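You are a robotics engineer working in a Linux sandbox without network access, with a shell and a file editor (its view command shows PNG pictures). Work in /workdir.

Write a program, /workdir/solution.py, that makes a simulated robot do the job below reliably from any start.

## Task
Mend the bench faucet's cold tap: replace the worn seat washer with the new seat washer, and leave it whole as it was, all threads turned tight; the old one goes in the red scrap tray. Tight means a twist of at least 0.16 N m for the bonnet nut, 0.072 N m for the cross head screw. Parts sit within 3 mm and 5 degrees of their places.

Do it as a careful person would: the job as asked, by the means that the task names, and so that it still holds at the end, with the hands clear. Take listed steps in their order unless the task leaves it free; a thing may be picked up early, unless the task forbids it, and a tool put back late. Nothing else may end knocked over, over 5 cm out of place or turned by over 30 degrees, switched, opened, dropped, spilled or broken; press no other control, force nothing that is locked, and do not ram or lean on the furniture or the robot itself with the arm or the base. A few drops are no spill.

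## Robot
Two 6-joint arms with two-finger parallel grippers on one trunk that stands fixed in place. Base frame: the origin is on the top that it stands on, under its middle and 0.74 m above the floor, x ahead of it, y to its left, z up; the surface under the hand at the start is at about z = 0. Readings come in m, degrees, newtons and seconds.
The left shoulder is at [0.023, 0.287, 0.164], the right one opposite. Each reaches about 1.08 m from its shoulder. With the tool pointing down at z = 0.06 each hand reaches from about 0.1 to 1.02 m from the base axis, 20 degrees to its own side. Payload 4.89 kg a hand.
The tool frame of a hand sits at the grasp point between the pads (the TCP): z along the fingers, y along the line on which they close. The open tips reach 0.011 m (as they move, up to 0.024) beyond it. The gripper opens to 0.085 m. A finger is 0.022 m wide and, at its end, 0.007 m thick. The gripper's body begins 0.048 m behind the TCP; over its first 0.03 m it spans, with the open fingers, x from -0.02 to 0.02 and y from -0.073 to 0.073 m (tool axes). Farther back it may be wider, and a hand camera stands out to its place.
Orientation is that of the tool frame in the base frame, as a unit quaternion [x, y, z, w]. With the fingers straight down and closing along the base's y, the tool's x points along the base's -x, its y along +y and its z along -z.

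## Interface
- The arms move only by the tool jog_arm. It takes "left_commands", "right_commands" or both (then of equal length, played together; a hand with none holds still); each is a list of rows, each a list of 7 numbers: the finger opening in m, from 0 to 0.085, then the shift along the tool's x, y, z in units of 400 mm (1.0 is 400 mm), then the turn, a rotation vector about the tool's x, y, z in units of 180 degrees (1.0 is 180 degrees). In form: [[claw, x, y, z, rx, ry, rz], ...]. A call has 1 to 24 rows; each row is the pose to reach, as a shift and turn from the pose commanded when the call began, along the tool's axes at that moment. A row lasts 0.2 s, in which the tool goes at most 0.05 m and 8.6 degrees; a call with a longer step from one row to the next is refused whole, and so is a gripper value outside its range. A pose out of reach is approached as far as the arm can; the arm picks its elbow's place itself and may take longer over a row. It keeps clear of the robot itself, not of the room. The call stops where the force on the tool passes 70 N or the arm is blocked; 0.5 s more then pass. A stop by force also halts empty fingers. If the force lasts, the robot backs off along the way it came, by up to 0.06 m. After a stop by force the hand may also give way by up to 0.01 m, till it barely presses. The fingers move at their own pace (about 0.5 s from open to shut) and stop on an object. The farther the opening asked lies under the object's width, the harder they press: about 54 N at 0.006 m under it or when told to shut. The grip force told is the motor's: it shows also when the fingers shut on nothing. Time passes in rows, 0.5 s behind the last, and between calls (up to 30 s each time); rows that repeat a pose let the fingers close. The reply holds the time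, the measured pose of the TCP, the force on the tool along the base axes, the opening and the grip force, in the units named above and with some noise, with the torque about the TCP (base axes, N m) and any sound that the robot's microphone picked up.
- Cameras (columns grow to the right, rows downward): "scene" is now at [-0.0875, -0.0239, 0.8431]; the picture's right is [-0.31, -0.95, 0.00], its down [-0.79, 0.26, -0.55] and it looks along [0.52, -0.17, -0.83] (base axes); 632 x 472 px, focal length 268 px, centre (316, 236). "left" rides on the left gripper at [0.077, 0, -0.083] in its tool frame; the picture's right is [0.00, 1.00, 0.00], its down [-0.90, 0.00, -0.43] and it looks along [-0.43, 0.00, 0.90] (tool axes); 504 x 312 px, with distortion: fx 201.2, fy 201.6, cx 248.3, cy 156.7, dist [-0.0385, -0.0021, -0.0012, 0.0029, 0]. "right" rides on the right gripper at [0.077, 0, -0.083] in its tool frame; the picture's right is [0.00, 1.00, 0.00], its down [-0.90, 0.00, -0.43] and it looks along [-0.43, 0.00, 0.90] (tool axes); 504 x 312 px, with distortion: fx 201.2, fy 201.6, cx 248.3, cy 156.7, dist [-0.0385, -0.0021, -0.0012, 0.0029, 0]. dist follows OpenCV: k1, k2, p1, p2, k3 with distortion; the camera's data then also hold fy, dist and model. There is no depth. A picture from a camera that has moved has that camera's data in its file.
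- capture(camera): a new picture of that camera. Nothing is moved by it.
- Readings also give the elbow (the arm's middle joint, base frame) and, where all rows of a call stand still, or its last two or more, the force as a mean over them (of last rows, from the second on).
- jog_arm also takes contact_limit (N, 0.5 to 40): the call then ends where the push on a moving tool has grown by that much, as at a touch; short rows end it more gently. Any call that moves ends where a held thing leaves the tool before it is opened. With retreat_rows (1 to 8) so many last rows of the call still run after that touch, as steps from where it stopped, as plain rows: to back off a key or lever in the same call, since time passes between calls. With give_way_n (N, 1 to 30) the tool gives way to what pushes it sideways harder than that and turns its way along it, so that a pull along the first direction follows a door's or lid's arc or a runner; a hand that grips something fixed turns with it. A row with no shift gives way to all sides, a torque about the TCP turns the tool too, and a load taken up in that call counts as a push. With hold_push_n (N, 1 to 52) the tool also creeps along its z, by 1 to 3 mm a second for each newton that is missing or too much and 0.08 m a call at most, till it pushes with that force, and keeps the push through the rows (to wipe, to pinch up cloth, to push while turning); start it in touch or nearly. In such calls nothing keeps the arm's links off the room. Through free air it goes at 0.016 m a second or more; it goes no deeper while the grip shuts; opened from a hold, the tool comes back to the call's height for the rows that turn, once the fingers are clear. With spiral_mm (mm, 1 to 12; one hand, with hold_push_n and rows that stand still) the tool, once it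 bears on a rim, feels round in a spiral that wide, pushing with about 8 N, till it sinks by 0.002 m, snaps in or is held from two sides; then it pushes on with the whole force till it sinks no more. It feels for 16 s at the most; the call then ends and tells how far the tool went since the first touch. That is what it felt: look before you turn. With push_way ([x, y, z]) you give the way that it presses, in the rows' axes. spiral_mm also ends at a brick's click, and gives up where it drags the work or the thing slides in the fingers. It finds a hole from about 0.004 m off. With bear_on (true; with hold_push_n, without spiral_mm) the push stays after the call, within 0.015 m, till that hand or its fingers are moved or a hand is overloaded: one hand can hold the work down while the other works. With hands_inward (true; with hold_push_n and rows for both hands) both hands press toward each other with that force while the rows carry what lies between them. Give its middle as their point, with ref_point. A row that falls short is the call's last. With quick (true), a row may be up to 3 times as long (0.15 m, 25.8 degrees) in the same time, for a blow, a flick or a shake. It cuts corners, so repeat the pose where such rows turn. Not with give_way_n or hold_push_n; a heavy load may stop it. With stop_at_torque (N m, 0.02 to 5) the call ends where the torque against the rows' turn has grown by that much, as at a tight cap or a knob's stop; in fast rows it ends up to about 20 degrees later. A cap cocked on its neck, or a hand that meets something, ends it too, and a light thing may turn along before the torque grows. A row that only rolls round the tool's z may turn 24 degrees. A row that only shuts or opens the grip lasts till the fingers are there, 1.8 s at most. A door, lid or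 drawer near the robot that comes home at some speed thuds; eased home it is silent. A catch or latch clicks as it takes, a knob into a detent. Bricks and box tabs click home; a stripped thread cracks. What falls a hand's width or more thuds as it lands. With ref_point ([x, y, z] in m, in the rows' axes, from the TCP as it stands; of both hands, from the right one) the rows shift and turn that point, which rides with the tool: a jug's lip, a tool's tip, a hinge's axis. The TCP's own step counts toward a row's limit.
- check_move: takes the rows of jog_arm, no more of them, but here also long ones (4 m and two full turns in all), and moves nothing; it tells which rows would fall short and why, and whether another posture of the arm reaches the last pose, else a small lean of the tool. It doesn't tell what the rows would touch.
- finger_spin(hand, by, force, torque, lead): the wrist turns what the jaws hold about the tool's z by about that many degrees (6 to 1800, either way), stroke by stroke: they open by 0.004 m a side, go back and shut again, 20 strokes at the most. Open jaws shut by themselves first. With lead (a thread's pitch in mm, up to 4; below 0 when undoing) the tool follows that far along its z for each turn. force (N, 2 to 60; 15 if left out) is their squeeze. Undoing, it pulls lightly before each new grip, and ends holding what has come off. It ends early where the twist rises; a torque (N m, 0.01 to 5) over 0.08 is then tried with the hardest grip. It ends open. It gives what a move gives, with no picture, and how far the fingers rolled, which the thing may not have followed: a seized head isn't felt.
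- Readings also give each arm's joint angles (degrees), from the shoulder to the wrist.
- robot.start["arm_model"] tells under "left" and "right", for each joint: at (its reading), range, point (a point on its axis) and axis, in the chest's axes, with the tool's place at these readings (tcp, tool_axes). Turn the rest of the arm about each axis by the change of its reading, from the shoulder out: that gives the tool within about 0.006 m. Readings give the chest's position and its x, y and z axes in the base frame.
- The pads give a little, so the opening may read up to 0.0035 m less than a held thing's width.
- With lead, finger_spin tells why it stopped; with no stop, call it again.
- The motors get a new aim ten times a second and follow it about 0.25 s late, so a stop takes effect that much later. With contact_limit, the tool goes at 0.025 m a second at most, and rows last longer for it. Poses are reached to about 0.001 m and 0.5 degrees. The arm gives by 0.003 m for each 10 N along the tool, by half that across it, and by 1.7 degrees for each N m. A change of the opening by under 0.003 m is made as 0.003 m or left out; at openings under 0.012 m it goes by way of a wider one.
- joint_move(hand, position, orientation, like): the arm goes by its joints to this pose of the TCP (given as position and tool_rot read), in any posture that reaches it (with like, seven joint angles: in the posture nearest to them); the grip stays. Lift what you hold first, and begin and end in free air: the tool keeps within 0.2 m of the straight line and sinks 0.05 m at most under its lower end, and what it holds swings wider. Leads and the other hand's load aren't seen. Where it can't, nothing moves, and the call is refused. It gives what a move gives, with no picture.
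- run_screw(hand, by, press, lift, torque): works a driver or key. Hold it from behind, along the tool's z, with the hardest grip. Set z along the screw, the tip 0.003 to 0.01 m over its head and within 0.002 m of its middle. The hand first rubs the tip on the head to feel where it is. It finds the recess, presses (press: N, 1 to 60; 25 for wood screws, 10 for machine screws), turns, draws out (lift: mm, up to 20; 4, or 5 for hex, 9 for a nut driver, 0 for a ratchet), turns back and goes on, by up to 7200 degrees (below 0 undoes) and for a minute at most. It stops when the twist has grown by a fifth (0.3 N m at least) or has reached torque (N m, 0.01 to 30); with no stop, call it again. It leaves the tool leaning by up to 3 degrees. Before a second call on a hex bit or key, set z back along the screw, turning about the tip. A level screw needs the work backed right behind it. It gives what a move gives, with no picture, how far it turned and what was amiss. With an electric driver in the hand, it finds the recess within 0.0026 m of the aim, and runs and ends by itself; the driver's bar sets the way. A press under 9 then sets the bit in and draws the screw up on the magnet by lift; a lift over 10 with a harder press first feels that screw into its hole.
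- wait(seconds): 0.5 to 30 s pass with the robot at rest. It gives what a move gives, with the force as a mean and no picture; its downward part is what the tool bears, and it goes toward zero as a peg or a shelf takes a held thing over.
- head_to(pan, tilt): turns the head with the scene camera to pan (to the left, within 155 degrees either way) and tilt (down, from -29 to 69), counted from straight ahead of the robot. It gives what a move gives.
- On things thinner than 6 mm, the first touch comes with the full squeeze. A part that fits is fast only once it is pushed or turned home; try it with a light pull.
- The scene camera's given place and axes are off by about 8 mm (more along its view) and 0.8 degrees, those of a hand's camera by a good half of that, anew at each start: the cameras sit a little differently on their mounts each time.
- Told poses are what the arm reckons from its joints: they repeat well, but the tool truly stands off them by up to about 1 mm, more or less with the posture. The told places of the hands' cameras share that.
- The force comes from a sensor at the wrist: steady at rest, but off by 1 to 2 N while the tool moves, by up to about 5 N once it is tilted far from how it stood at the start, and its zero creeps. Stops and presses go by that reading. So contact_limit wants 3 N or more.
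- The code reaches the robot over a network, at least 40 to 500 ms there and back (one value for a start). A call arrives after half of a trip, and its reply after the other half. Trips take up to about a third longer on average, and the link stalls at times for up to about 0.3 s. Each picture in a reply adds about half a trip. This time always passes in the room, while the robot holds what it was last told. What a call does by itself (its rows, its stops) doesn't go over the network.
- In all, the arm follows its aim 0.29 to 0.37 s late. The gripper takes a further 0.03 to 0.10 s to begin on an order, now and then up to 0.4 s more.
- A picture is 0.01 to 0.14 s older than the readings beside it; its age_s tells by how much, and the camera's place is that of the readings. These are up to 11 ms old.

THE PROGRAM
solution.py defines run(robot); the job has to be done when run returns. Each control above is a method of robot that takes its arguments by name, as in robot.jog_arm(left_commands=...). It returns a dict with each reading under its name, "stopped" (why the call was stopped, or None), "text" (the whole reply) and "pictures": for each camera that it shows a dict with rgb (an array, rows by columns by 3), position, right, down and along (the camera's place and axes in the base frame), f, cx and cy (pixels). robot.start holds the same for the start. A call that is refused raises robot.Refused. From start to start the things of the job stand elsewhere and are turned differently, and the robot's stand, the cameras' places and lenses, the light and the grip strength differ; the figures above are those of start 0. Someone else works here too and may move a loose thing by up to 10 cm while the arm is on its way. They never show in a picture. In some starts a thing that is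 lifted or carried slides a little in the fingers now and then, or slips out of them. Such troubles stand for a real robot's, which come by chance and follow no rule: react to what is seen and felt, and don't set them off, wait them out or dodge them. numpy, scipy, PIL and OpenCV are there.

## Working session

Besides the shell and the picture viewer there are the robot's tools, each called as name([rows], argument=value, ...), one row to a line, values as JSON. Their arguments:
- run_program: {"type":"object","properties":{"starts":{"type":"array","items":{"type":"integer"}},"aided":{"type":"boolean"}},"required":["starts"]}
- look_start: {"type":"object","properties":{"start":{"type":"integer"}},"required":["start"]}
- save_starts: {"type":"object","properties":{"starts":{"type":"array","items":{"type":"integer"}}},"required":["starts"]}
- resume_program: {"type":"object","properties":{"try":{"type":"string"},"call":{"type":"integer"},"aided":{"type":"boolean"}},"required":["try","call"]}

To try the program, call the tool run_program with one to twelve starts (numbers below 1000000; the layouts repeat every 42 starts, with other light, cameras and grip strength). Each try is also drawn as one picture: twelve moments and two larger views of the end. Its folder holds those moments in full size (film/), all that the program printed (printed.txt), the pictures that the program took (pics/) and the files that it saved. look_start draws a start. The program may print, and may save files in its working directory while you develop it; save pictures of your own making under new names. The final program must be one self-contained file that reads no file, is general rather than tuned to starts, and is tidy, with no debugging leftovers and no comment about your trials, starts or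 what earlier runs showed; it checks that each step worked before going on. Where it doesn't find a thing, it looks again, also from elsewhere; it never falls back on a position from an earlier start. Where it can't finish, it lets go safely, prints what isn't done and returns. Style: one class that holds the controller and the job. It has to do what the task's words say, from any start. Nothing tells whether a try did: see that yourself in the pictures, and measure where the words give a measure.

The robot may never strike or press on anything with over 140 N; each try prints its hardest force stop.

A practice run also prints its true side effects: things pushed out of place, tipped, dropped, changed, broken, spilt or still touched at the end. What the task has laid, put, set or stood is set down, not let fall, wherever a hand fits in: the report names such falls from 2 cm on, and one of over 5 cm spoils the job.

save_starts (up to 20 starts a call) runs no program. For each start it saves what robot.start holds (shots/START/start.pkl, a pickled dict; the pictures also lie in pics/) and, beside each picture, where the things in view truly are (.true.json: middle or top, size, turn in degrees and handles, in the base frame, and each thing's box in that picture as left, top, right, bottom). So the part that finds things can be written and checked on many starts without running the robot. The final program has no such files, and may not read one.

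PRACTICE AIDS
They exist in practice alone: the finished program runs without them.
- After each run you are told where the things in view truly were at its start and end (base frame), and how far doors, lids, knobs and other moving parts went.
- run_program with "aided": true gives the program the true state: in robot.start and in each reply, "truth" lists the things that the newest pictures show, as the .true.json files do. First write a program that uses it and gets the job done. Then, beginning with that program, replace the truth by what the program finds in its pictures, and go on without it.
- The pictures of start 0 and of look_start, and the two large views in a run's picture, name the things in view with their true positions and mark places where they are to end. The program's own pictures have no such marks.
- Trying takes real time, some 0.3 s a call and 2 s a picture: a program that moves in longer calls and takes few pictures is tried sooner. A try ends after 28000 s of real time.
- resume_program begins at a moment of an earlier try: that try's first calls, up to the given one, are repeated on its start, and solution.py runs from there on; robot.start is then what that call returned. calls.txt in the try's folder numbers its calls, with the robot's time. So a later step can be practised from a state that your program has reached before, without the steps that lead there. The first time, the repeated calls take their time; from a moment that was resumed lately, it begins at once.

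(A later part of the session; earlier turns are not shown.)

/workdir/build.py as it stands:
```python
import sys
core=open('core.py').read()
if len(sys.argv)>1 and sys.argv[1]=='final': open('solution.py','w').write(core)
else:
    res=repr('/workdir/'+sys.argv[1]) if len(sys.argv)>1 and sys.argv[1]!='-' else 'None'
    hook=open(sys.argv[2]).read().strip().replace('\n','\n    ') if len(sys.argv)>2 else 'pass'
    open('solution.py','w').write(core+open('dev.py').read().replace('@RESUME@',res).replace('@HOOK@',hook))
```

View /workdir/v/a.png

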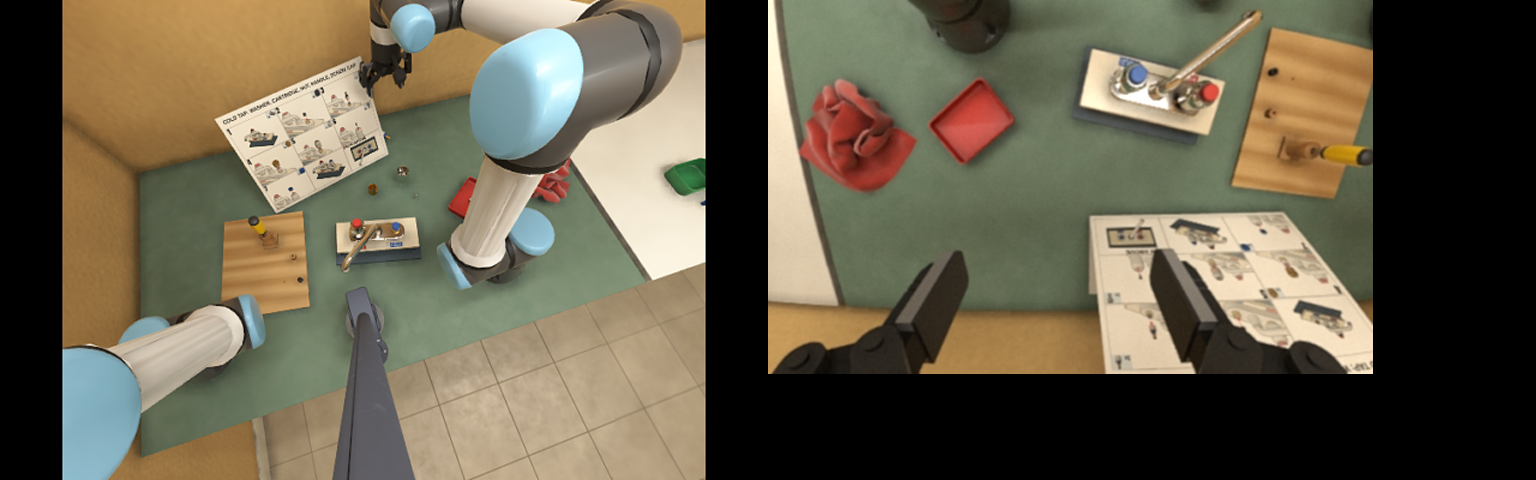

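```bash
cd /workdir && wc -l core.py dev.py build.py && sed -n 1,420p core.py
```

```text
 1214 core.py
  110 dev.py
    7 build.py
 1331 total
"""Replaces the seat washer of the bench faucet's cold tap.

A pose is (x, y, z, yaw, lean): the TCP in the base frame in metres, then the turn about the
vertical and the lean about the closing line in degrees. At yaw 0 and lean 0 the fingers point
down and close along y; a positive lean tips the hand so that its camera is on top.
"""
from collections import namedtuple
from itertools import product

import cv2
import numpy as np
from scipy import ndimage
from scipy.optimize import least_squares
from scipy.spatial import cKDTree
from scipy.spatial.transform import Rotation

UP = np.array([0.0, 0.0, 1.0])
SIDE = {"left": 1, "right": -1}
OTHER = {"left": "right", "right": "left"}
OPEN = 0.085
FINGER_REACH = 0.0245
FINGER_HALF_WIDTH = 0.011
GIVE = 1 / 2700  # metres that the arm yields along the tool for each newton
WRIST_RANGE = 163
MARGIN = 0.025  # distance that the arm keeps from the room where it can
LEAST_MARGIN = 0.01

# Balls (x, y, z, radius) that cover the wrist, the gripper's body and its camera, in tool axes.
HAND_BALLS = [(0, 0, z, 0.04) for z in (-0.262, -0.22, -0.18, -0.14, -0.1)] + [
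    (0, 0.045, -0.065, 0.02), (0, -0.045, -0.065, 0.02), (0.077, 0, -0.09, 0.022)]
FINGER_ROOM = 0.06  # radius about the TCP that the open fingers sweep
LOOKOUT = {"left": (0.34, 0.25, 0.40, 0, 12), "right": (0.34, -0.25, 0.40, 0, 12)}
REST = {"left": (0.49, 0.287, 0.78, 0, -60), "right": (0.40, -0.72, 0.40, -45, 0)}

# width: across the grip; grip: opening asked to hold it; foot: height of its underside when fitted;
# hang: TCP over its underside; sight: height over its underside of the middle of what a picture shows.
Part = namedtuple("Part", "name width length grip foot hang sight")
CAP = Part("blue cap", 0.022, 0.014, 0.015, 0.137, 0.029, 0.007)
HANDLE = Part("handle", 0.040, 0.048, 0.0, 0.092, 0.039, 0.042)
NUT = Part("bonnet nut", 0.028, 0.026, 0.0, 0.086, 0.0325, 0.013)
CARTRIDGE = Part("cartridge", 0.021, 0.041, 0.0, 0.093, 0.0275, 0.017)
WORN_WASHER = Part("worn washer", 0.014, 0.011, 0.007, 0.090, 0.0278, 0.006)
NEW_WASHER = Part("new washer", 0.014, 0.011, 0.007, 0.090, 0.0278, 0.006)
DRIVER = Part("screwdriver", 0.027, 0.137, 0.0, 0.017, 0.107, 0.088)

# Counted from a part's fitted height, clear: where it is free of the tap; slack: where it is surely in.
# sink: how far under its rim it is once in; shove: force to get it in, with the grip; push: force to get
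# it home, with the fingertips; top: height that these meet, opened by spread.
Fit = namedtuple("Fit", "clear slack sink shove push top spread")
FITS = {
    NEW_WASHER: Fit(0.012, 0.0010, 0.0018, 14, 25, 0.1005, 0.0),
    CARTRIDGE: Fit(0.017, 0.0028, 0.0045, 0, 47, 0.1335, 0.0),
    NUT: Fit(0.057, 0.0160, None, 0, 0, 0.1120, 0.018),
    HANDLE: Fit(0.051, 0.0120, None, 0, 20, 0.1395, 0.018),
    CAP: Fit(0.014, 0.0010, 0.0015, 25, 47, 0.1495, 0.0),
}

CAP_HEIGHT = 0.145
TAP_SPACING = 0.102
FAUCET_TOP = 0.155
BOARD_TOP = 0.009
STAND_TOP = 0.059
BENCH = ((0.3, 0), (0.3, 0.8), 0.001)  # middle, half size and cell of a plan view of the whole bench
TRAY_SIZE = (0.10, 0.14)
TRAY_RIM = 0.022
HANDLE_TOP = 0.140
SCREW_TIGHT = 0.138  # height of the driver's tip in the tight screw
SCREW_TRAVEL = 0.005
SCREW_PITCH = 0.0008
SCREW_TWIST = 0.18
NUT_PITCH = 0.0015
NUT_TWIST = 0.38

Blob = namedtuple("Blob", "centre short long angle fill")
# Where a loose part rests, and the points of its neighbours counted from there.
Place = namedtuple("Place", "foot around", defaults=[np.zeros((0, 3))])


class OutOfReach(RuntimeError):
    """The arm came to rest short of its aim."""


def unit(degrees):
    """Level unit vectors of these headings."""
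    angle = np.radians(degrees)
    return np.stack([np.cos(angle), np.sin(angle), 0 * angle], -1)


def frame(pose):
    """Tool axes (as columns) of a pose or of an array of poses."""
    pose = np.asarray(pose, float)
    lean = np.radians(pose[..., 4:5])
    y = unit(pose[..., 3] + 90)
    z = -np.sin(lean) * unit(pose[..., 3]) - np.cos(lean) * UP
    return np.stack([np.cross(y, z), y, z], -1)


def pose_at(place, height, yaw, lean=0.0):
    return np.array([place[0], place[1], height, yaw, lean], float)


def shifted(pose, up=0.0, turn=0.0, back=0.0):
    """The pose raised, turned about the vertical, or drawn back along the fingers."""
    return pose + [*(up * UP - back * frame(pose)[:, 2]), turn, 0]


def distance(a, b):
    """Level distance between places."""
    return np.linalg.norm(np.asarray(a)[..., :2] - np.asarray(b)[..., :2], axis=-1)


class FaucetMender:
    """Controller and job: one hand works at a time while the other rests out of its way."""

    def __init__(self, robot):
        self.robot = robot
        self.readings = robot.start
        chest = np.array(robot.start["chest position"])
        self.base = {h: chest + robot.start["arm_model"][h]["point"][0] for h in SIDE}
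        self.hand = self.worker = "left"
        self.gap = {hand: OPEN for hand in SIDE}
        self.pose = self.aim = self.held = None
        self.tint, self.camera_error = {}, {}
        self.tap = self.tap_yaw = self.tray = self.driver = self.driver_yaw = None
        self.wall = self.free = self.room = None
        self.axis_touches = []
        self.loose, self.parked, self.fitted_yaw = {}, {}, {}
        self.tip = np.array([0.0, 0.0, DRIVER.hang])
        self.todo = [
            ("survey the bench", "survey", ()),
            ("lay the new washer ready", "lay_washer_ready", ()),
            ("find the cold tap's axis", "find_axis", ()),
            ("take off the cap", "take_off", (CAP,)),
            ("undo the screw and take off the handle", "take_off_handle", ()),
            ("take off the bonnet nut", "take_off_nut", ()),
            ("pull the cartridge", "take_off", (CARTRIDGE,)),
            ("put the worn washer in the scrap tray", "scrap_worn_washer", ()),
            ("fit the new washer", "refit", (NEW_WASHER,)),
            ("fit the cartridge", "refit", (CARTRIDGE,)),
            ("fit and tighten the bonnet nut", "refit_nut", ()),
            ("fit the handle", "refit", (HANDLE,)),
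            ("tighten the screw", "tighten_screw", ()),
            ("fit the cap", "refit", (CAP,)),
            ("clear the hand", "clear_hand", ()),
        ]

    # ------------------------------------------------------------------ moving

    def reading(self, name, hand=None):
        return np.array(self.readings[f"{hand or self.hand}_{name}"], float)

    def height(self):
        return self.reading("position")[2]

    def measured_axes(self, hand=None):
        return Rotation.from_quat(self.reading("tool_rot", hand)).as_matrix()

    def measured_pose(self, hand=None):
        """The pose as read, its yaw counted on in the way that the wrist is wound."""
        hand = hand or self.hand
        axes, joints = self.measured_axes(hand), self.reading("joint angles", hand)
        yaw = np.degrees(np.arctan2(-axes[0, 1], axes[1, 1]))
        wound = SIDE[hand] * (joints[-1] - joints[0])
        lean = np.degrees(np.arctan2(-axes[:, 2] @ unit(yaw), -axes[2, 2]))
        return np.array([*self.reading("position", hand), wound + (yaw - wound + 180) % 360 - 180, lean])

    def resync(self, share=1.0):
        """Draws the reckoned command toward the measured pose; right while nothing presses on the tool."""
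        pose, axes = self.measured_pose(), self.measured_axes()
        if share < 1:
            pose = self.pose + share * (pose - self.pose)
            turn = Rotation.from_matrix(self.aim[1].T @ axes).as_rotvec()
            axes = self.aim[1] @ Rotation.from_rotvec(share * turn).as_matrix()
        self.pose, self.aim = pose, (pose[:3], axes)

    def control(self, hand):
        self.hand = hand
        self.resync()

    def rows_to(self, poses):
        place, axes = self.aim
        shifts = (poses[:, :3] - place) @ axes / 0.4
        turns = Rotation.from_matrix(axes.T @ frame(poses)).as_rotvec() / np.pi
        long_way = abs(poses[:, 3] - self.pose[3]) > 180
        turns[long_way] *= 1 - 2 / np.linalg.norm(turns[long_way], axis=1, keepdims=True)
        return np.column_stack([np.full(len(poses), self.gap[self.hand]), shifts, turns])

    def jog(self, rows, **options):
        """Plays rows on the working hand. False if one of the stops asked for ended them."""
        commands = {self.hand + "_commands": np.asarray(rows, float).tolist()}
        self.readings = self.robot.jog_arm(**commands, **options)
        stop = self.readings["stopped"]
        short = "out of reach" in self.readings["text"]
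        if stop or short:
            self.resync()
        if self.held and not self.grips(self.held):
            part, self.held = self.held, None
            raise RuntimeError(f"the {part.name} has left the fingers")
        if stop and not {"contact_limit", "stop_at_torque"} & set(options):
            raise RuntimeError(f"the {self.hand} arm was stopped: {stop}")
        if short and not stop:
            raise OutOfReach(f"the {self.hand} arm fell short of its aim")
        return not stop

    def follow(self, target, step=0.04, **options):
        """Goes straight from the commanded pose to the target. False if a touch ended it."""
        change = target - self.pose
        count = int(max(np.linalg.norm(change[:3]) / step, np.hypot(*change[3:]) / 8)) + 1
        path = self.pose + change * np.r_[np.arange(1, count + 1) / count, 1][:, None]
        for poses in np.array_split(path, (len(path) + 20) // 21):
            if not self.jog(self.rows_to(poses), **options):
                return False
            self.pose, self.aim = poses[-1], (poses[-1, :3], frame(poses[-1]))
        return True

    def move(self, target, step=0.04):
        """A straight move that ends in free air, at the target or as near as the robot's own body allows."""
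        try:
            self.follow(target, step)
        except OutOfReach:
            if np.linalg.norm(self.pose[:3] - target[:3]) > 0.015:
                raise
        self.resync(0.3)

    def settle(self, target):
        """Moves in free air until the measured place is the target."""
        for _ in range(4):
            self.move(target)
            if np.linalg.norm(self.reading("position") - target[:3]) < 0.0007:
                break

    def feel(self, target, force=4, step=0.004):
        """Goes slowly toward the target until something is touched. True if it got there."""
        return self.follow(target, step, contact_limit=force)

    def roll(self, turn, up=0.0, pivot=(0, 0, 0), **options):
        """Turns the upright hand about the vertical through a pivot (tool axes). False if a stop ended it."""
        pivot = np.array([pivot[0], pivot[1], 0.0])
        count = int(abs(turn) / np.clip(0.06 / (np.linalg.norm(pivot) + 1e-6), 8, 23)) + 1
        if pivot.any():
            options["ref_point"] = pivot.tolist()
        for steps in np.array_split(np.ones(count), (count + 21) // 22):
            share = np.cumsum(np.r_[steps, 0, 0]) / count
            rows = np.zeros((len(share), 7))
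            rows[:, 0], rows[:, 3], rows[:, 6] = self.gap[self.hand], -up / 0.4 * share, -turn / 180 * share
            if not self.jog(rows, **options):
                return False
            place, axes = self.aim
            turned = axes @ Rotation.from_euler("z", -turn * share[-1], degrees=True).as_matrix()
            self.aim = (place + (axes - turned) @ pivot - up * share[-1] * axes[:, 2], turned)
            self.pose = np.array([*self.aim[0], self.pose[3] + turn * share[-1], self.pose[4]])
        return True

    def rise(self, up, step=0.015):
        self.move(shifted(self.pose, up=up), step)

    def bear(self, force):
        """Presses down with about this force on what the tool stands on; a negative force pulls."""
        self.follow(np.r_[self.pose[:2], self.height() - force * GIVE, self.pose[3:]], step=0.003)

    def relax(self):
        """Takes all strain off a hand that holds something fixed."""
        self.follow(self.measured_pose() * [1, 1, 1, 1, 0], step=0.003)

    def touch_down(self, pose, above, below=0.005):
        """Comes down on something from above the pose. Gives how far over the pose it touched."""
        self.settle(shifted(pose, up=above))
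        self.feel(shifted(pose, up=-below))
        return self.height() - pose[2]

    def turn_to(self, yaw):
        if abs(yaw - self.pose[3]) > 1:
            self.roll(yaw - self.pose[3])

    def set_fingers(self, gap):
        self.gap[self.hand] = gap
        self.jog([[gap, 0, 0, 0, 0, 0, 0]] * 4)

    def grips(self, part):
        gap = self.reading("finger_gap")
        return part.width - 0.006 < gap < part.width + 0.006 and gap > part.grip + 0.0012

    def open_for(self, part, spare=0.015):
        self.held = None
        self.set_fingers(part.width + spare)

    def close_on(self, part):
        self.set_fingers(part.grip)
        self.held = part if self.grips(part) else None
        return self.held is not None

    # ---------------------------------------------------------------- planning

    def heading(self, hand, wrist):
        """Direction of the arm's upright plane for this place of the wrist."""
        out = np.asarray(wrist)[..., :2] - self.base[hand][:2]
        aside = np.arcsin(np.minimum(1, 0.1333 / np.linalg.norm(out, axis=-1)))
        return np.degrees(np.arctan2(out[..., 1], out[..., 0]) + SIDE[hand] * aside)

    def yaws_at(self, place, yaw, period, near=None):
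        """The yaws like this one that the wrist allows at a place, those nearest to near first."""
        middle = self.heading(self.hand, place)
        yaws = middle - WRIST_RANGE + (yaw - middle + WRIST_RANGE) % period + np.arange(0, 360, period)
        yaws = yaws[yaws <= middle + WRIST_RANGE]
        return sorted(yaws, key=lambda y: abs(y - (middle if near is None else near)))

    def arm_balls(self, hand, poses):
        """Centres and radii of balls that cover the arm, and how far it is from its own limits."""
        base, axes = self.base[hand], frame(poses)
        wrist = poses[:, :3] - 0.242 * axes[..., 2]
        heading = self.heading(hand, wrist)
        ahead, inward = unit(heading), unit(heading - 90 * SIDE[hand])
        link = np.cross(axes[..., 2], unit(heading + 90))
        link /= np.linalg.norm(link, axis=1, keepdims=True)
        forearm_end = wrist - 0.0997 * link - 0.1333 * inward
        out, rise = np.sum((forearm_end - base) * ahead, 1), forearm_end[:, 2] - base[2]
        span = np.hypot(out, rise)
        slope = np.arctan2(rise, out) + np.arccos(np.clip((span ** 2 + 0.0268) / (0.85 * span), -1, 1))
        elbow = base + 0.425 * (np.cos(slope)[:, None] * ahead + np.sin(slope)[:, None] * UP)
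        upper = [(base + (elbow - base) * k + 0.145 * inward, 0.06) for k in np.linspace(0, 1, 7)]
        lower = [(elbow + k * inward, 0.055) for k in (0.027, 0.087)]
        lower += [(elbow + (forearm_end - elbow) * k, 0.042) for k in np.linspace(0.15, 1, 6)]
        lower += [(forearm_end + k * inward, 0.04) for k in (-0.013, 0.06, 0.13)]
        tool = [(poses[:, :3] + axes @ ball[:3], ball[3]) for ball in HAND_BALLS]
        centres = np.stack([ball[0] for ball in upper + lower + tool], 1)
        radii = np.array([ball[1] for ball in upper + lower + tool])
        few, last = len(upper), len(tool)
        apart = np.linalg.norm(centres[:, :few, None] - centres[:, None, -last:], axis=-1)
        limits = [(apart - radii[:few, None] - radii[-last:]).min((1, 2)) - 0.003,
                  (distance(centres[:, -last:], base) - radii[-last:]).min(1) - 0.06,
                  0.835 - span, span - 0.14, distance(wrist, base) - 0.13,
                  (WRIST_RANGE + 1 - abs(poses[:, 3] - heading)) * 0.05]
        return centres, radii, np.min(limits, 0)

    def clearance(self, hand, poses):
        """How far the arm stays from the room and from the robot itself in each pose."""
        poses = np.atleast_2d(poses)
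        centres, radii, own = self.arm_balls(hand, poses)
        idle, idle_radii, _ = self.arm_balls(OTHER[hand], np.array([REST[OTHER[hand]]], float))
        from_idle = lambda places: (np.linalg.norm(places[..., None, :] - idle[0], axis=-1) - idle_radii).min(-1)
        gaps = [self.room.query(centres, distance_upper_bound=0.2)[0], centres[..., 2],
                self.wall - centres[..., 1], distance(centres, (0, 0)) - 0.045, from_idle(centres)]
        return np.min([own, (np.min(gaps, 0) - radii).min(1), from_idle(poses[:, :3]) - FINGER_ROOM], 0)

    def clearance_above(self, hand, poses):
        """The least clearance on the way straight down to each pose."""
        return np.min([self.clearance(hand, poses + [0, 0, up, 0, 0]) for up in (0, 0.06, 0.12, 0.19)], 0)

    def reaches(self, corners):
        """Asks the robot whether the working arm gets along these corners and a little below the last."""
        corners = [self.pose, *corners, shifted(corners[-1], up=-0.008)]
        poses = np.concatenate([np.linspace(a, b, 4)[1:] for a, b in zip(corners, corners[1:])])
        return "short" not in self.robot.check_move(**{self.hand + "_commands": self.rows_to(poses).tolist()})["text"]

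    def route(self, goal, *onward):
        """Corners of a clear way to the goal, up, across and down, and on from there. None if there is none."""
        level = FAUCET_TOP + 0.03 + (self.held.hang if self.held else FINGER_REACH)
        above = lambda pose: shifted(pose, up=max(0, level - pose[2]))
        drawn_back = shifted(self.pose, back=0.05)
        starts = [[above(self.pose)]] + [[drawn_back, above(drawn_back)]] * int(abs(self.pose[4]) > 14)
        detours = [[pose_at(LOOKOUT[self.hand][:2] + np.array(shift), level + 0.02, (self.pose[3] + goal[3]) / 2)]
                   for shift in ((0.02, 0), (0.02, -0.2 * SIDE[self.hand]))]
        ways = []
        for start, detour in product(starts[::-1], [[]] + detours):
            corners = [*start, *detour, above(goal), goal, *onward]
            poses = np.concatenate([np.linspace(a, b, 9)[1:] for a, b in zip(corners, corners[1:])])
            ways.append((min(MARGIN, self.clearance(self.hand, poses).min()) - 0.003 * len(detour), corners))
        ways.sort(key=lambda way: -way[0])
        return next((corners for room, corners in ways if room > 0 and self.reaches(corners)), None)

    def travel(self, goal):
        """Goes to a pose in free air over the top of everything on the bench."""
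        if distance(goal, self.pose) > 0.015 or abs(goal[4] - self.pose[4]) > 2:
            corners = self.route(goal)
            if not corners:
                raise RuntimeError(f"the {self.hand} arm has no clear way")
            for corner in corners[:-1]:
                if np.abs(corner - self.pose).max() > 0.002 and np.abs(corner - goal).max() > 0:
                    self.move(corner)
        elif abs(goal[4]) < 1:
            self.turn_to(goal[3])
        self.move(goal)

    def use(self, hand):
        """Makes this the working hand, after putting the other to rest."""
        if hand != self.hand:
            self.travel(np.array(LOOKOUT[self.hand], float))
            self.move(np.array(REST[self.hand], float))
            self.control(hand)
            self.move(np.array(LOOKOUT[hand], float))
        if hand not in self.camera_error:
            self.calibrate_camera()

    def room_at(self, place):
        """The worker's least clearance upright over this place on the bench, at any yaw."""
        middle = self.heading(self.worker, place)
        poses = np.array([pose_at(place, 0.022, middle + turn) for turn in range(-150, 151, 50)])
        return self.clearance_above(self.worker, poses).min()

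    def free_spots(self):
        """Empty places on the mat where the worker has room, those nearest to the tap first."""
        taken = [place.foot for part, place in self.loose.items() if part is not self.held]
        spots = sorted(self.free, key=lambda spot: distance(spot, self.tap))
        return (spot for spot in spots if all(distance(spot, place) > 0.075 for place in taken))

    # ------------------------------------------------------------------ seeing

    def snap(self):
        """A picture from the working hand, with colour layers that are zero on the bench's mat."""
        picture = dict(self.robot.capture(camera=self.hand)["pictures"][self.hand])
        logs = np.log(cv2.GaussianBlur(picture["rgb"].astype(np.float32), (0, 0), 0.7) + 4)
        layers = np.dstack([logs[..., 0] - logs[..., 1], logs[..., 2] - logs[..., 1], logs.mean(2)])
        if self.hand not in self.tint:
            bench = layers[:len(layers) * 3 // 5].reshape(-1, 3)
            greenest = np.median(bench[bench[:, 0] < np.percentile(bench[:, 0], 40)], 0)
            self.tint[self.hand] = np.median(bench[abs(bench - greenest)[:, :2].max(1) < 0.1], 0)
        picture["layers"] = layers - self.tint[self.hand]
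        picture["error"] = self.camera_error.get(self.hand, np.zeros(6))
        return picture
```

```bash
cd /workdir && sed -n 420,830p core.py
```

```text
    @staticmethod
    def camera(picture):
        """Place and axes (as rows) of a picture's camera, corrected for how it sits on its mount."""
        axes = np.array([picture["right"], picture["down"], picture["along"]])
        error = picture["error"]
        return picture["position"] + error[:3] @ axes, Rotation.from_rotvec(error[3:]).as_matrix() @ axes

    def project(self, picture, places):
        """Pixels (column, row) of places in the base frame."""
        eye, axes = self.camera(picture)
        seen = (places - eye) @ axes.T
        x, y = np.moveaxis(seen[..., :2] / np.maximum(seen[..., 2:], 1e-3), -1, 0)
        k1, k2, p1, p2, k3 = picture["dist"]
        r2 = np.minimum(x * x + y * y, 3)
        scale = 1 + r2 * (k1 + r2 * (k2 + r2 * k3))
        return np.stack([picture["cx"] + picture["f"] * (x * scale + 2 * p1 * x * y + p2 * (r2 + 2 * x * x)),
                         picture["cy"] + picture["fy"] * (y * scale + p1 * (r2 + 2 * y * y) + 2 * p2 * x * y)], -1)

    def plan_view(self, picture, centre, height, half, cell):
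        """The picture redrawn from above on a level plane: the cells' places and masks by colour."""
        xs, ys = (c + np.arange(-h, h, cell) for c, h in zip(centre, np.broadcast_to(half, 2)))
        places = np.stack(np.broadcast_arrays(xs[:, None], ys, height), -1)
        pixels = self.project(picture, places).astype(np.float32)
        layers = cv2.remap(picture["layers"], pixels, None, cv2.INTER_LINEAR, borderValue=(np.nan,) * 3)
        red, blue, light = np.moveaxis(layers, -1, 0)
        return {"places": places, "cell": cell, "light": np.nan_to_num(light, nan=-3.0), "brown": red - blue,
                "mat": (abs(red) < 0.12) & (abs(blue) < 0.14) & (light > -0.9),
                "wood": (red - blue > 0.3) & (abs(red - 0.42) < 0.28) & (abs(blue + 0.37) < 0.33) & (light > -0.75),
                "odd": (abs(red) > 0.16) | (abs(blue) > 0.2) | (abs(light + 0.25) > 0.8),
                "blue": blue - red > 0.5,
                "red": (red > 0.65) & (blue > -0.3),
                "yellow": (blue < -0.75) & (red < 0.7)}

    @staticmethod
    def blobs(view, mask, least):
        """The mask's patches that are at least so wide, measured in metres."""
        found, cell, corner = [], view["cell"], view["places"][0, 0]
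        for contour in cv2.findContours(mask.astype(np.uint8), cv2.RETR_EXTERNAL, cv2.CHAIN_APPROX_SIMPLE)[0]:
            outline = np.ascontiguousarray(contour[:, :, ::-1])
            _, (first, second), angle = cv2.minAreaRect(outline)
            if min(first, second) * cell >= least:
                moments = cv2.moments(cv2.convexHull(outline))
                centre = corner + np.array([moments["m10"], moments["m01"], 0]) * cell / moments["m00"]
                found.append(Blob(centre, (min(first, second) + 1) * cell, (max(first, second) + 1) * cell,
                                  angle + 90 * (second > first), cv2.contourArea(outline) / (first * second)))
        return found

    def cap_blobs(self, view, colour):
        return [blob for blob in self.blobs(view, view[colour], 0.016)
                if blob.short < 0.029 and blob.long < 0.04 and blob.fill > 0.6]

    def find_caps(self, picture):
        """The blue and the red cap, known by their size and their distance from each other."""
        view = self.plan_view(picture, (0.33, 0), CAP_HEIGHT, (0.25, 0.55), 0.001)
        pairs = [(blue.centre, red.centre) for blue in self.cap_blobs(view, "blue")
                 for red in self.cap_blobs(view, "red") if abs(distance(blue.centre, red.centre) - TAP_SPACING) < 0.01]
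        return min(pairs, key=lambda pair: abs(distance(*pair) - TAP_SPACING), default=None)

    def find_driver(self, picture, near=(0.33, 0), half=(0.3, 0.75), cell=0.0015):
        """Middle of the driver's yellow handle."""
        view = self.plan_view(picture, near, DRIVER.foot + DRIVER.sight, half, cell)
        blobs = [blob for blob in self.blobs(view, view["yellow"], 0.009) if blob.short < 0.045 and blob.long < 0.13]
        return max(blobs, key=lambda blob: blob.short * blob.long).centre if blobs else None

    def find_tray(self, picture):
        view = self.plan_view(picture, (0.33, 0), TRAY_RIM, (0.33, 0.8), 0.002)
        misfit = lambda blob: max(abs(blob.short - TRAY_SIZE[0]), abs(blob.long - TRAY_SIZE[1]))
        return min((blob for blob in self.blobs(view, view["red"], 0.07) if misfit(blob) < 0.025 and blob.fill > 0.85),
                   key=misfit, default=None)

    def dark_spots(self, view, size):
        """Lone dark patches about so wide on the mat or on wood, darkest first, each with how brown it is."""
        cells = size / view["cell"]
        smooth = ndimage.gaussian_filter(view["light"], cells / 5.6)
        ring = np.round(1.1 * cells * unit(np.arange(0, 360, 22.5))[:, :2]).astype(int)
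        around = lambda layer: np.array([np.roll(layer, shift, (0, 1)) for shift in ring])
        contrast = around(smooth).min(0) - smooth
        peaks = (contrast > 0.3) & (contrast == ndimage.maximum_filter(contrast, int(1.5 * cells)))
        peaks &= around(view["wood"] | view["mat"]).mean(0) > 0.7
        for peak in sorted(map(tuple, np.argwhere(peaks)), key=lambda peak: -contrast[peak]):
            dark = view["light"] < smooth[peak] + 0.6 * contrast[peak]
            dark &= distance(view["places"], view["places"][peak]) < 1.1 * size
            for blob in self.blobs(view, dark, 0.5 * size):
                if blob.long < 1.55 * size:
                    yield blob, np.median(view["brown"][dark])

    def stands_alone(self, part, picture, seen):
        """Whether what a picture shows at this point is none of the other things on and at the bench."""
        eye = self.camera(picture)[0]
        low, *sight = eye + (seen - eye) * (np.r_[0.01, 0.05:0.15:0.01][:, None] - eye[2]) / (seen[2] - eye[2])
        others = [(place.foot, 0.8 * other.width) for other, place in self.loose.items() if other is not part]
        others += [(self.driver, 0.04), ((0, 0), 0.08)] + [(place, 0.1) for place in self.base.values()]
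        return self.room.query(sight)[0].min() > 0.02 and all(distance(low, at) > radius for at, radius in others)

    def find_washer(self, picture, near, half, cell, bias):
        """The black washer, on the board or beside it.

        At the board's edge a positive bias favours its lying on the board, a negative one on the mat.
        """
        view = self.plan_view(picture, near, 0.01, half, cell)
        eye = self.camera(picture)[0]
        patches = ndimage.label(ndimage.binary_opening(view["wood"], iterations=round(0.003 / cell)))[0]
        for blob, brown in self.dark_spots(view, NEW_WASHER.width):
            if blob.short < 0.0105 or brown > 0.8 or not self.stands_alone(NEW_WASHER, picture, blob.centre):
                continue
            middles = NEW_WASHER.sight + np.array([[0], [BOARD_TOP]])
            low, high = eye + (blob.centre - eye) * (middles - eye[2]) / (0.01 - eye[2]) - NEW_WASHER.sight * UP
            near = (patches > 0) & (distance(view["places"], low) < 0.045)
            board = view["places"][near]
            if len(board) > 20:
                nearest = patches[near] == patches[near][np.argmin(distance(board, low))]
                hull = cv2.convexHull(board[nearest, :2].astype(np.float32))
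                inside = sum(cv2.pointPolygonTest(hull, tuple(place[:2]), True) for place in (low, high))
                if inside + 0.007 + bias > 0:
                    return Place(high)
            return Place(low, board[::max(1, len(board) // 1500)] - low)
        return None

    def find_part(self, part, picture, near, half=0.13, cell=0.0005, bias=0.0):
        """The place of a loose part: of the lone patches of its size on the mat, the one nearest to near."""
        if part is NEW_WASHER:
            return self.find_washer(picture, near, half, cell, bias)
        view = self.plan_view(picture, near, part.sight, half, cell)
        steps = round(0.002 / cell)
        odd = ndimage.binary_opening(ndimage.binary_closing(view["odd"], iterations=steps // 2), iterations=steps)
        least, most = sorted([part.width, part.length])
        blobs = [blob for blob in self.blobs(view, odd, 0.7 * least)
                 if blob.short < 1.5 * part.width and blob.long < 1.8 * most and self.stands_alone(part, picture, blob.centre)]
        if not blobs:
            return None
        blob = min(blobs, key=lambda blob: distance(blob.centre, near))
        reach = distance(view["places"], blob.centre)
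        around = view["places"][odd & (reach > 0.7 * blob.long) & (reach < most + 0.035)] - blob.centre
        return Place(blob.centre * [1, 1, 0], around[::max(1, len(around) // 1500)])

    def search_part(self, part):
        self.loose[part] = self.search(lambda picture: self.find_part(part, picture, *BENCH), part.name)

    def find_stand_hole(self, near):
        view = self.plan_view(self.snap(), near, STAND_TOP, 0.03, 0.0003)
        holes = [blob.centre for blob, _ in self.dark_spots(view, 0.007)]
        return min(holes, key=lambda hole: distance(hole, near), default=None)

    def search(self, find, what):
        """Looks from one lookout after another until find sees the thing."""
        for shift in ((0, 0), (-0.04, -0.2), (0.06, -0.05), (0.02, -0.4), (-0.06, 0)):
            lookout = np.array(LOOKOUT[self.hand], float) + [shift[0], shift[1] * SIDE[self.hand], 0, 0, 0]
            if self.room is None:
                self.move(lookout)
            elif self.route(lookout):
                self.travel(lookout)
            found = find(self.snap())
            if found is not None:
                return found
        raise RuntimeError(f"the {what} is not to be seen")

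    def calibrate_camera(self):
        """Sights the two caps from all round to learn how the camera sits, and where the taps are."""
        self.open_wide()
        caps = {"blue": self.tap, "red": self.tap - TAP_SPACING * unit(self.tap_yaw)}
        yaws = sorted(self.yaws_at(self.tap, self.tap_yaw, 90))
        sightings = []
        for height, yaw in [(0.32, yaws[2]), (0.32, yaws[0])] + [(0.23, yaw) for yaw in yaws]:
            self.travel(pose_at(self.tap, height, yaw))
            picture = self.snap()
            for index, (colour, place) in enumerate(caps.items()):
                view = self.plan_view(picture, place, CAP_HEIGHT, 0.035, 0.0004)
                for blob in self.cap_blobs(view, colour)[:1]:
                    sightings.append((picture, index, self.project(picture, blob.centre)))
        seen = np.bincount([index for _, index, _ in sightings], minlength=2)
        if seen.max() < 4:
            raise RuntimeError("the caps are not where they were seen")

        def misfit(guess):
            places = np.column_stack([guess[6:].reshape(2, 2), [CAP_HEIGHT] * 2])
            errors = [self.project({**picture, "error": guess[:6]}, places[index]) - pixel
                      for picture, index, pixel in sightings]
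            return np.r_[np.ravel(errors) / 0.6, guess[:3] / 0.004, guess[3:6] / 0.007]

        guess = np.r_[np.zeros(6), caps["blue"][:2], caps["red"][:2]]
        fit = least_squares(misfit, guess, x_scale=0.003, loss="soft_l1").x
        self.camera_error[self.hand] = fit[:6]
        if seen.min() >= 2:
            self.note_taps(fit[6:8], fit[8:10])

    def note_taps(self, cold, hot):
        self.tap = np.array([cold[0], cold[1], 0])
        self.tap_yaw = np.degrees(np.arctan2(cold[1] - hot[1], cold[0] - hot[0]))

    def map_room(self, pictures):
        """Finds the side wall and the free mat, and stacks points where things stand."""
        cell = 0.01
        views = [self.plan_view(picture, (0.42, 0.05), 0.0, (0.35, 0.9), cell / 2) for picture in pictures]
        mat = ndimage.binary_opening(np.any([view["mat"] for view in views], 0), iterations=2)[::2, ::2]
        wood = ndimage.binary_opening(np.any([view["wood"] for view in views], 0), iterations=2)[::2, ::2]
        places = views[0]["places"][::2, ::2]
        self.wall = places[0, mat.sum(0) >= 5, 1].max() + cell
        self.free = places[ndimage.distance_transform_edt(np.pad(mat, 1))[1:-1, 1:-1] * cell > 0.035][::2]
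        patches = ndimage.label(wood)[0]
        board = np.isin(patches, patches[wood & (distance(places, self.driver) < 0.06)])
        low = mat | ndimage.binary_fill_holes(board) | (places[..., 0] < 0.16)
        heights = np.minimum(0.27, 2.5 * cell * (ndimage.distance_transform_edt(~low) - 1))
        along, across = ((places - self.tap) @ unit(self.tap_yaw + turn) for turn in (0, 90))
        known = (abs(along + 0.05) < 0.17) & (abs(across) < 0.1) | (distance(places, self.tray.centre) < 0.1)
        heights[known] = 0.02 * ~low[known]
        heights[(abs(along + 0.05) < 0.125) & (abs(across) < 0.055)] = 0.06
        spout = [(-0.05 - 0.1 * k, -0.115 * k) for k in np.linspace(0, 1, 17)]
        for a, b in [(0, 0), (-TAP_SPACING, 0)] + spout:
            heights[np.hypot(along - a, across - b) < (0.008 if b else 0.018)] = FAUCET_TOP
        heights[distance(places, self.driver) < 0.018] = FAUCET_TOP
        tops = (places + heights[..., None] * UP).reshape(-1, 3)
        points = (tops - np.arange(0, 0.27, 0.02)[:, None, None] * UP).reshape(-1, 3)
        self.room = cKDTree(points[points[:, 2] > 0.012])

    # ------------------------------------------------------------ handling parts

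    def open_wide(self):
        self.gap[self.hand] = OPEN

    def over_tap(self, part, yaw, up=0.0):
        return pose_at(self.tap, part.foot + part.hang + up, yaw)

    def hover_over_tap(self, yaw):
        self.travel(pose_at(self.tap, FAUCET_TOP + 0.03 + (self.held.hang if self.held else FINGER_REACH), yaw))

    def note_axis(self):
        """Shut on something fixed, the hand is drawn onto the tap's axis along the closing line."""
        self.axis_touches = self.axis_touches[-5:] + [(self.measured_axes()[:2, 1], self.reading("position")[:2])]
        lines = np.array([line for line, _ in self.axis_touches] + list(0.3 * np.eye(2)))
        offsets = [line @ (place - self.tap[:2]) for line, place in self.axis_touches] + [0, 0]
        self.tap = self.tap + [*np.linalg.lstsq(lines, np.array(offsets), rcond=None)[0], 0]

    def grip_at_tap(self, part, yaw):
        self.hover_over_tap(yaw)
        self.open_for(part)
        self.settle(pose_at(self.tap, FAUCET_TOP + 0.003 + FINGER_REACH, yaw))
        if not self.feel(self.over_tap(part, yaw), force=6):
            raise RuntimeError(f"the fingers are in the way of the {part.name}")
        self.settle(self.over_tap(part, yaw))
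        if not self.close_on(part):
            raise RuntimeError(f"the {part.name} is not on the tap")

    def pull_free(self, force):
        """Draws the held part up off the tap, with no more than this force. False if it stays."""
        start = self.height()
        for pull in np.r_[np.arange(28, force, 9), force]:
            self.follow(np.r_[self.pose[:2], start + pull * GIVE, self.pose[3:]], step=0.001)
            if self.height() > start + 0.6 * pull * GIVE and self.reading("force")[2] > -min(12, 0.6 * pull):
                return self.feel(np.r_[self.pose[:2], FAUCET_TOP + self.held.hang, self.pose[3:]], 12)
        self.relax()
        return False

    def set_down(self, pose):
        """Lowers the held part until the bench takes it, and lets go. Gives the pose where it did."""
        part = self.held
        self.travel(shifted(pose, up=0.025))
        if self.feel(shifted(pose, up=-0.006), step=0.002):
            raise RuntimeError(f"the {part.name} met nothing to stand on")
        pose = self.measured_pose()
        self.open_for(part)
        self.move(shifted(pose, up=0.05), step=0.015)
        return pose

    def note_parked(self, part, pose, floor=0.0):
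        self.parked[part] = pose_at(pose, floor + part.hang, pose[3])
        self.loose[part] = Place(np.r_[pose[:2], floor])

    def park(self):
        """Stands the held part on a free spot of the mat."""
        part = self.held
        self.fitted_yaw.setdefault(part, self.pose[3])
        for spot in self.free_spots():
            pose = pose_at(spot, part.hang, self.yaws_at(spot, self.pose[3], 15, near=self.pose[3])[0])
            if self.route(pose):
                return self.note_parked(part, self.set_down(pose))
        raise RuntimeError(f"there is no room for the {part.name}")

    def pick_up(self, part):
        """Takes a part in the way that it was held before if it still stands where it was put, else afresh."""
        pose = self.parked.pop(part, None)
        if pose is not None:
            self.open_wide()
            self.travel(shifted(pose, up=0.06))
            seen = self.find_part(part, self.snap(), pose[:2])
            self.loose[part] = seen or self.loose[part]
            if seen and distance(seen.foot, pose) < 0.009:
                self.open_for(part)
                self.settle(shifted(pose, up=0.05))
                if self.feel(pose, force=5):
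                    self.settle(pose)
                    self.close_on(part)
                if not self.held:
                    self.open_for(part)
                    self.rise(0.05)
        if not self.held:
            self.take_loose(part)
        del self.loose[part]
        self.rise(0.03)

    def lower_onto_tap(self, part, yaw):
        """Lowers the held part, feeling round the axis for the way in.

        A part that stops too high may only have slid in the fingers; setting it on its rim tells which it is.
        """
        fit, seat = FITS[part], self.over_tap(part, yaw)
        self.hover_over_tap(yaw)
        rings = [radius * unit(yaw + turn) for radius in (0.001, 0.002) for turn in np.arange(0, 360, 0.06 / radius)]
        slack = fit.slack
        for trial, shift in enumerate([np.zeros(3)] * 2 + rings):
            if trial % 6 == 1 and fit.sink:
                slack = self.touch_down(seat + [*(0.005 * unit(yaw + 90)), 0, 0], fit.clear) - fit.sink
                self.move(shifted(self.pose, up=0.006))
            self.touch_down(seat + [*shift, 0, 0], fit.clear)
            if fit.shove:
                self.bear(fit.shove)
                self.bear(2)
            if self.height() - seat[2] < slack:
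                return
            self.move(shifted(self.pose, up=0.006))
        raise RuntimeError(f"the {part.name} doesn't go into its place")

    def press_home(self, part):
        """Lets go and presses on the part's top with the fingertips. True if it is down as far as it belongs."""
        fit = FITS[part]
        top = pose_at(self.tap, fit.top + FINGER_REACH, self.pose[3])
        self.open_for(part)
        self.move(shifted(top, up=0.014), step=0.015)
        self.set_fingers(fit.spread)
        standing = self.touch_down(top, 0.014)
        for push in (fit.push, 1.25 * fit.push) if fit.push and standing < 0.006 else ():
            self.follow(shifted(self.pose, up=-push * GIVE - max(0, standing)), step=0.002)
            self.bear(3)
            standing = self.height() - top[2]
            if standing < 0.001:
                break
        self.rise(0.012)
        return abs(standing) < 0.0016

    # ------------------------------------------------------------- loose parts

    def loose_grips(self, part):
        """Poses whose fingertips hold a loose part, and their costs: leaning or nearing a neighbour is dear."""
        foot, around = self.loose[part]
        yaws = np.arange(-240.0, 241, 10)
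        ahead, across = around @ unit(yaws).T, abs(around @ unit(yaws + 90).T) - part.width / 2 - 0.016
        poses, costs = [], []
        for lean in (0, 15, -15, 25, -25, 35, 45, 55):
            sine, cosine = np.sin(np.radians(lean)), np.cos(np.radians(lean))
            middle = -np.sign(lean) * min(FINGER_HALF_WIDTH, 0.005 + 0.00012 * abs(lean))
            pads = np.clip(middle + np.array([0, 0.004, -0.004, 0.007, -0.007]), -FINGER_HALF_WIDTH, FINGER_HALF_WIDTH)
            beside = abs(ahead - pads[:, None, None] * cosine) - FINGER_HALF_WIDTH * cosine - 0.008 * abs(sine)
            spare = np.maximum(beside, across).min(1, initial=0.006)
            cost = 100 * abs(pads - middle)[:, None] - 250 * spare + 5 * (spare < 0.0015) + 10 * (spare < -0.002)
            pad = pads[cost.argmin(0), None]
            axes = frame([(0, 0, 0, yaw, lean) for yaw in yaws])
            tips = foot + (0.0015 + FINGER_HALF_WIDTH * abs(sine) + pad * sine) * UP - pad * axes[..., 0]
            poses.append(np.column_stack([tips - FINGER_REACH * axes[..., 2], yaws, np.full(len(yaws), lean)]))
            costs.append(cost.min(0) + 1.5 * (lean != 0) + abs(lean) / 25)
        return np.concatenate(poses), np.concatenate(costs)

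    def grip_choices(self, part):
        """For each hand the grips that its arm has room for, best first; the better hand comes first."""
        poses, costs = self.loose_grips(part)
        change, choices = abs(poses[:, 3:] - self.pose[3:]), []
        for hand in SIDE:
            clearance = self.clearance_above(hand, poses)
            cost = costs + 2 * (hand != self.worker) + 2 * (hand != self.hand) - 30 * np.minimum(clearance, 0.07)
            cost += 500 * np.maximum(0, MARGIN - clearance) + change.sum(1) / 300 + 0.5 * (change.max(1) > 3)
            order = [k for k in np.argsort(cost) if clearance[k] > LEAST_MARGIN]
            if order:
                choices.append((cost[order[0]], hand, poses[order]))
        return [choice[1:] for choice in sorted(choices, key=lambda choice: choice[0])]

    def plan_grip(self, part):
        """Changes to the hand that takes a loose part best, and gives the pose."""
        for hand, poses in self.grip_choices(part):
            self.use(hand)
            for pose in poses[:40]:
                if self.route(shifted(pose, back=0.06), shifted(pose, up=0.05), pose):
                    return pose
        raise RuntimeError(f"no hand can reach the {part.name}")

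    def grip_loose(self, part):
        """Shuts a hand on a loose part, wherever and however it lies."""
        biases = [0.0, 0.008, -0.008, 0.0]
        for _ in range(12):
            pose = self.plan_grip(part)
            self.open_wide()
            self.travel(shifted(pose, back=0.06))
            seen = self.find_part(part, self.snap(), self.loose[part].foot, bias=biases[0])
            if not seen:
                self.search_part(part)
                continue
            self.loose[part], hand = seen, self.hand
            better = self.plan_grip(part)
            if hand != self.hand or distance(better, pose) > 0.012 or any(better[3:] != pose[3:]):
                continue
            self.open_for(part)
            self.settle(shifted(better, up=part.length + 0.012))
            self.feel(better)
            if self.height() < better[2] + 0.003 and self.close_on(part):
                return
            biases.append(biases.pop(0))
            self.open_for(part)
            self.rise(0.05)
        raise RuntimeError(f"the {part.name} can't be gripped")

    def shift_loose(self, lean):
        """Carries the part just gripped to a free spot and sets it down at this lean of the hand."""
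        part, held = self.held, self.measured_pose()
```

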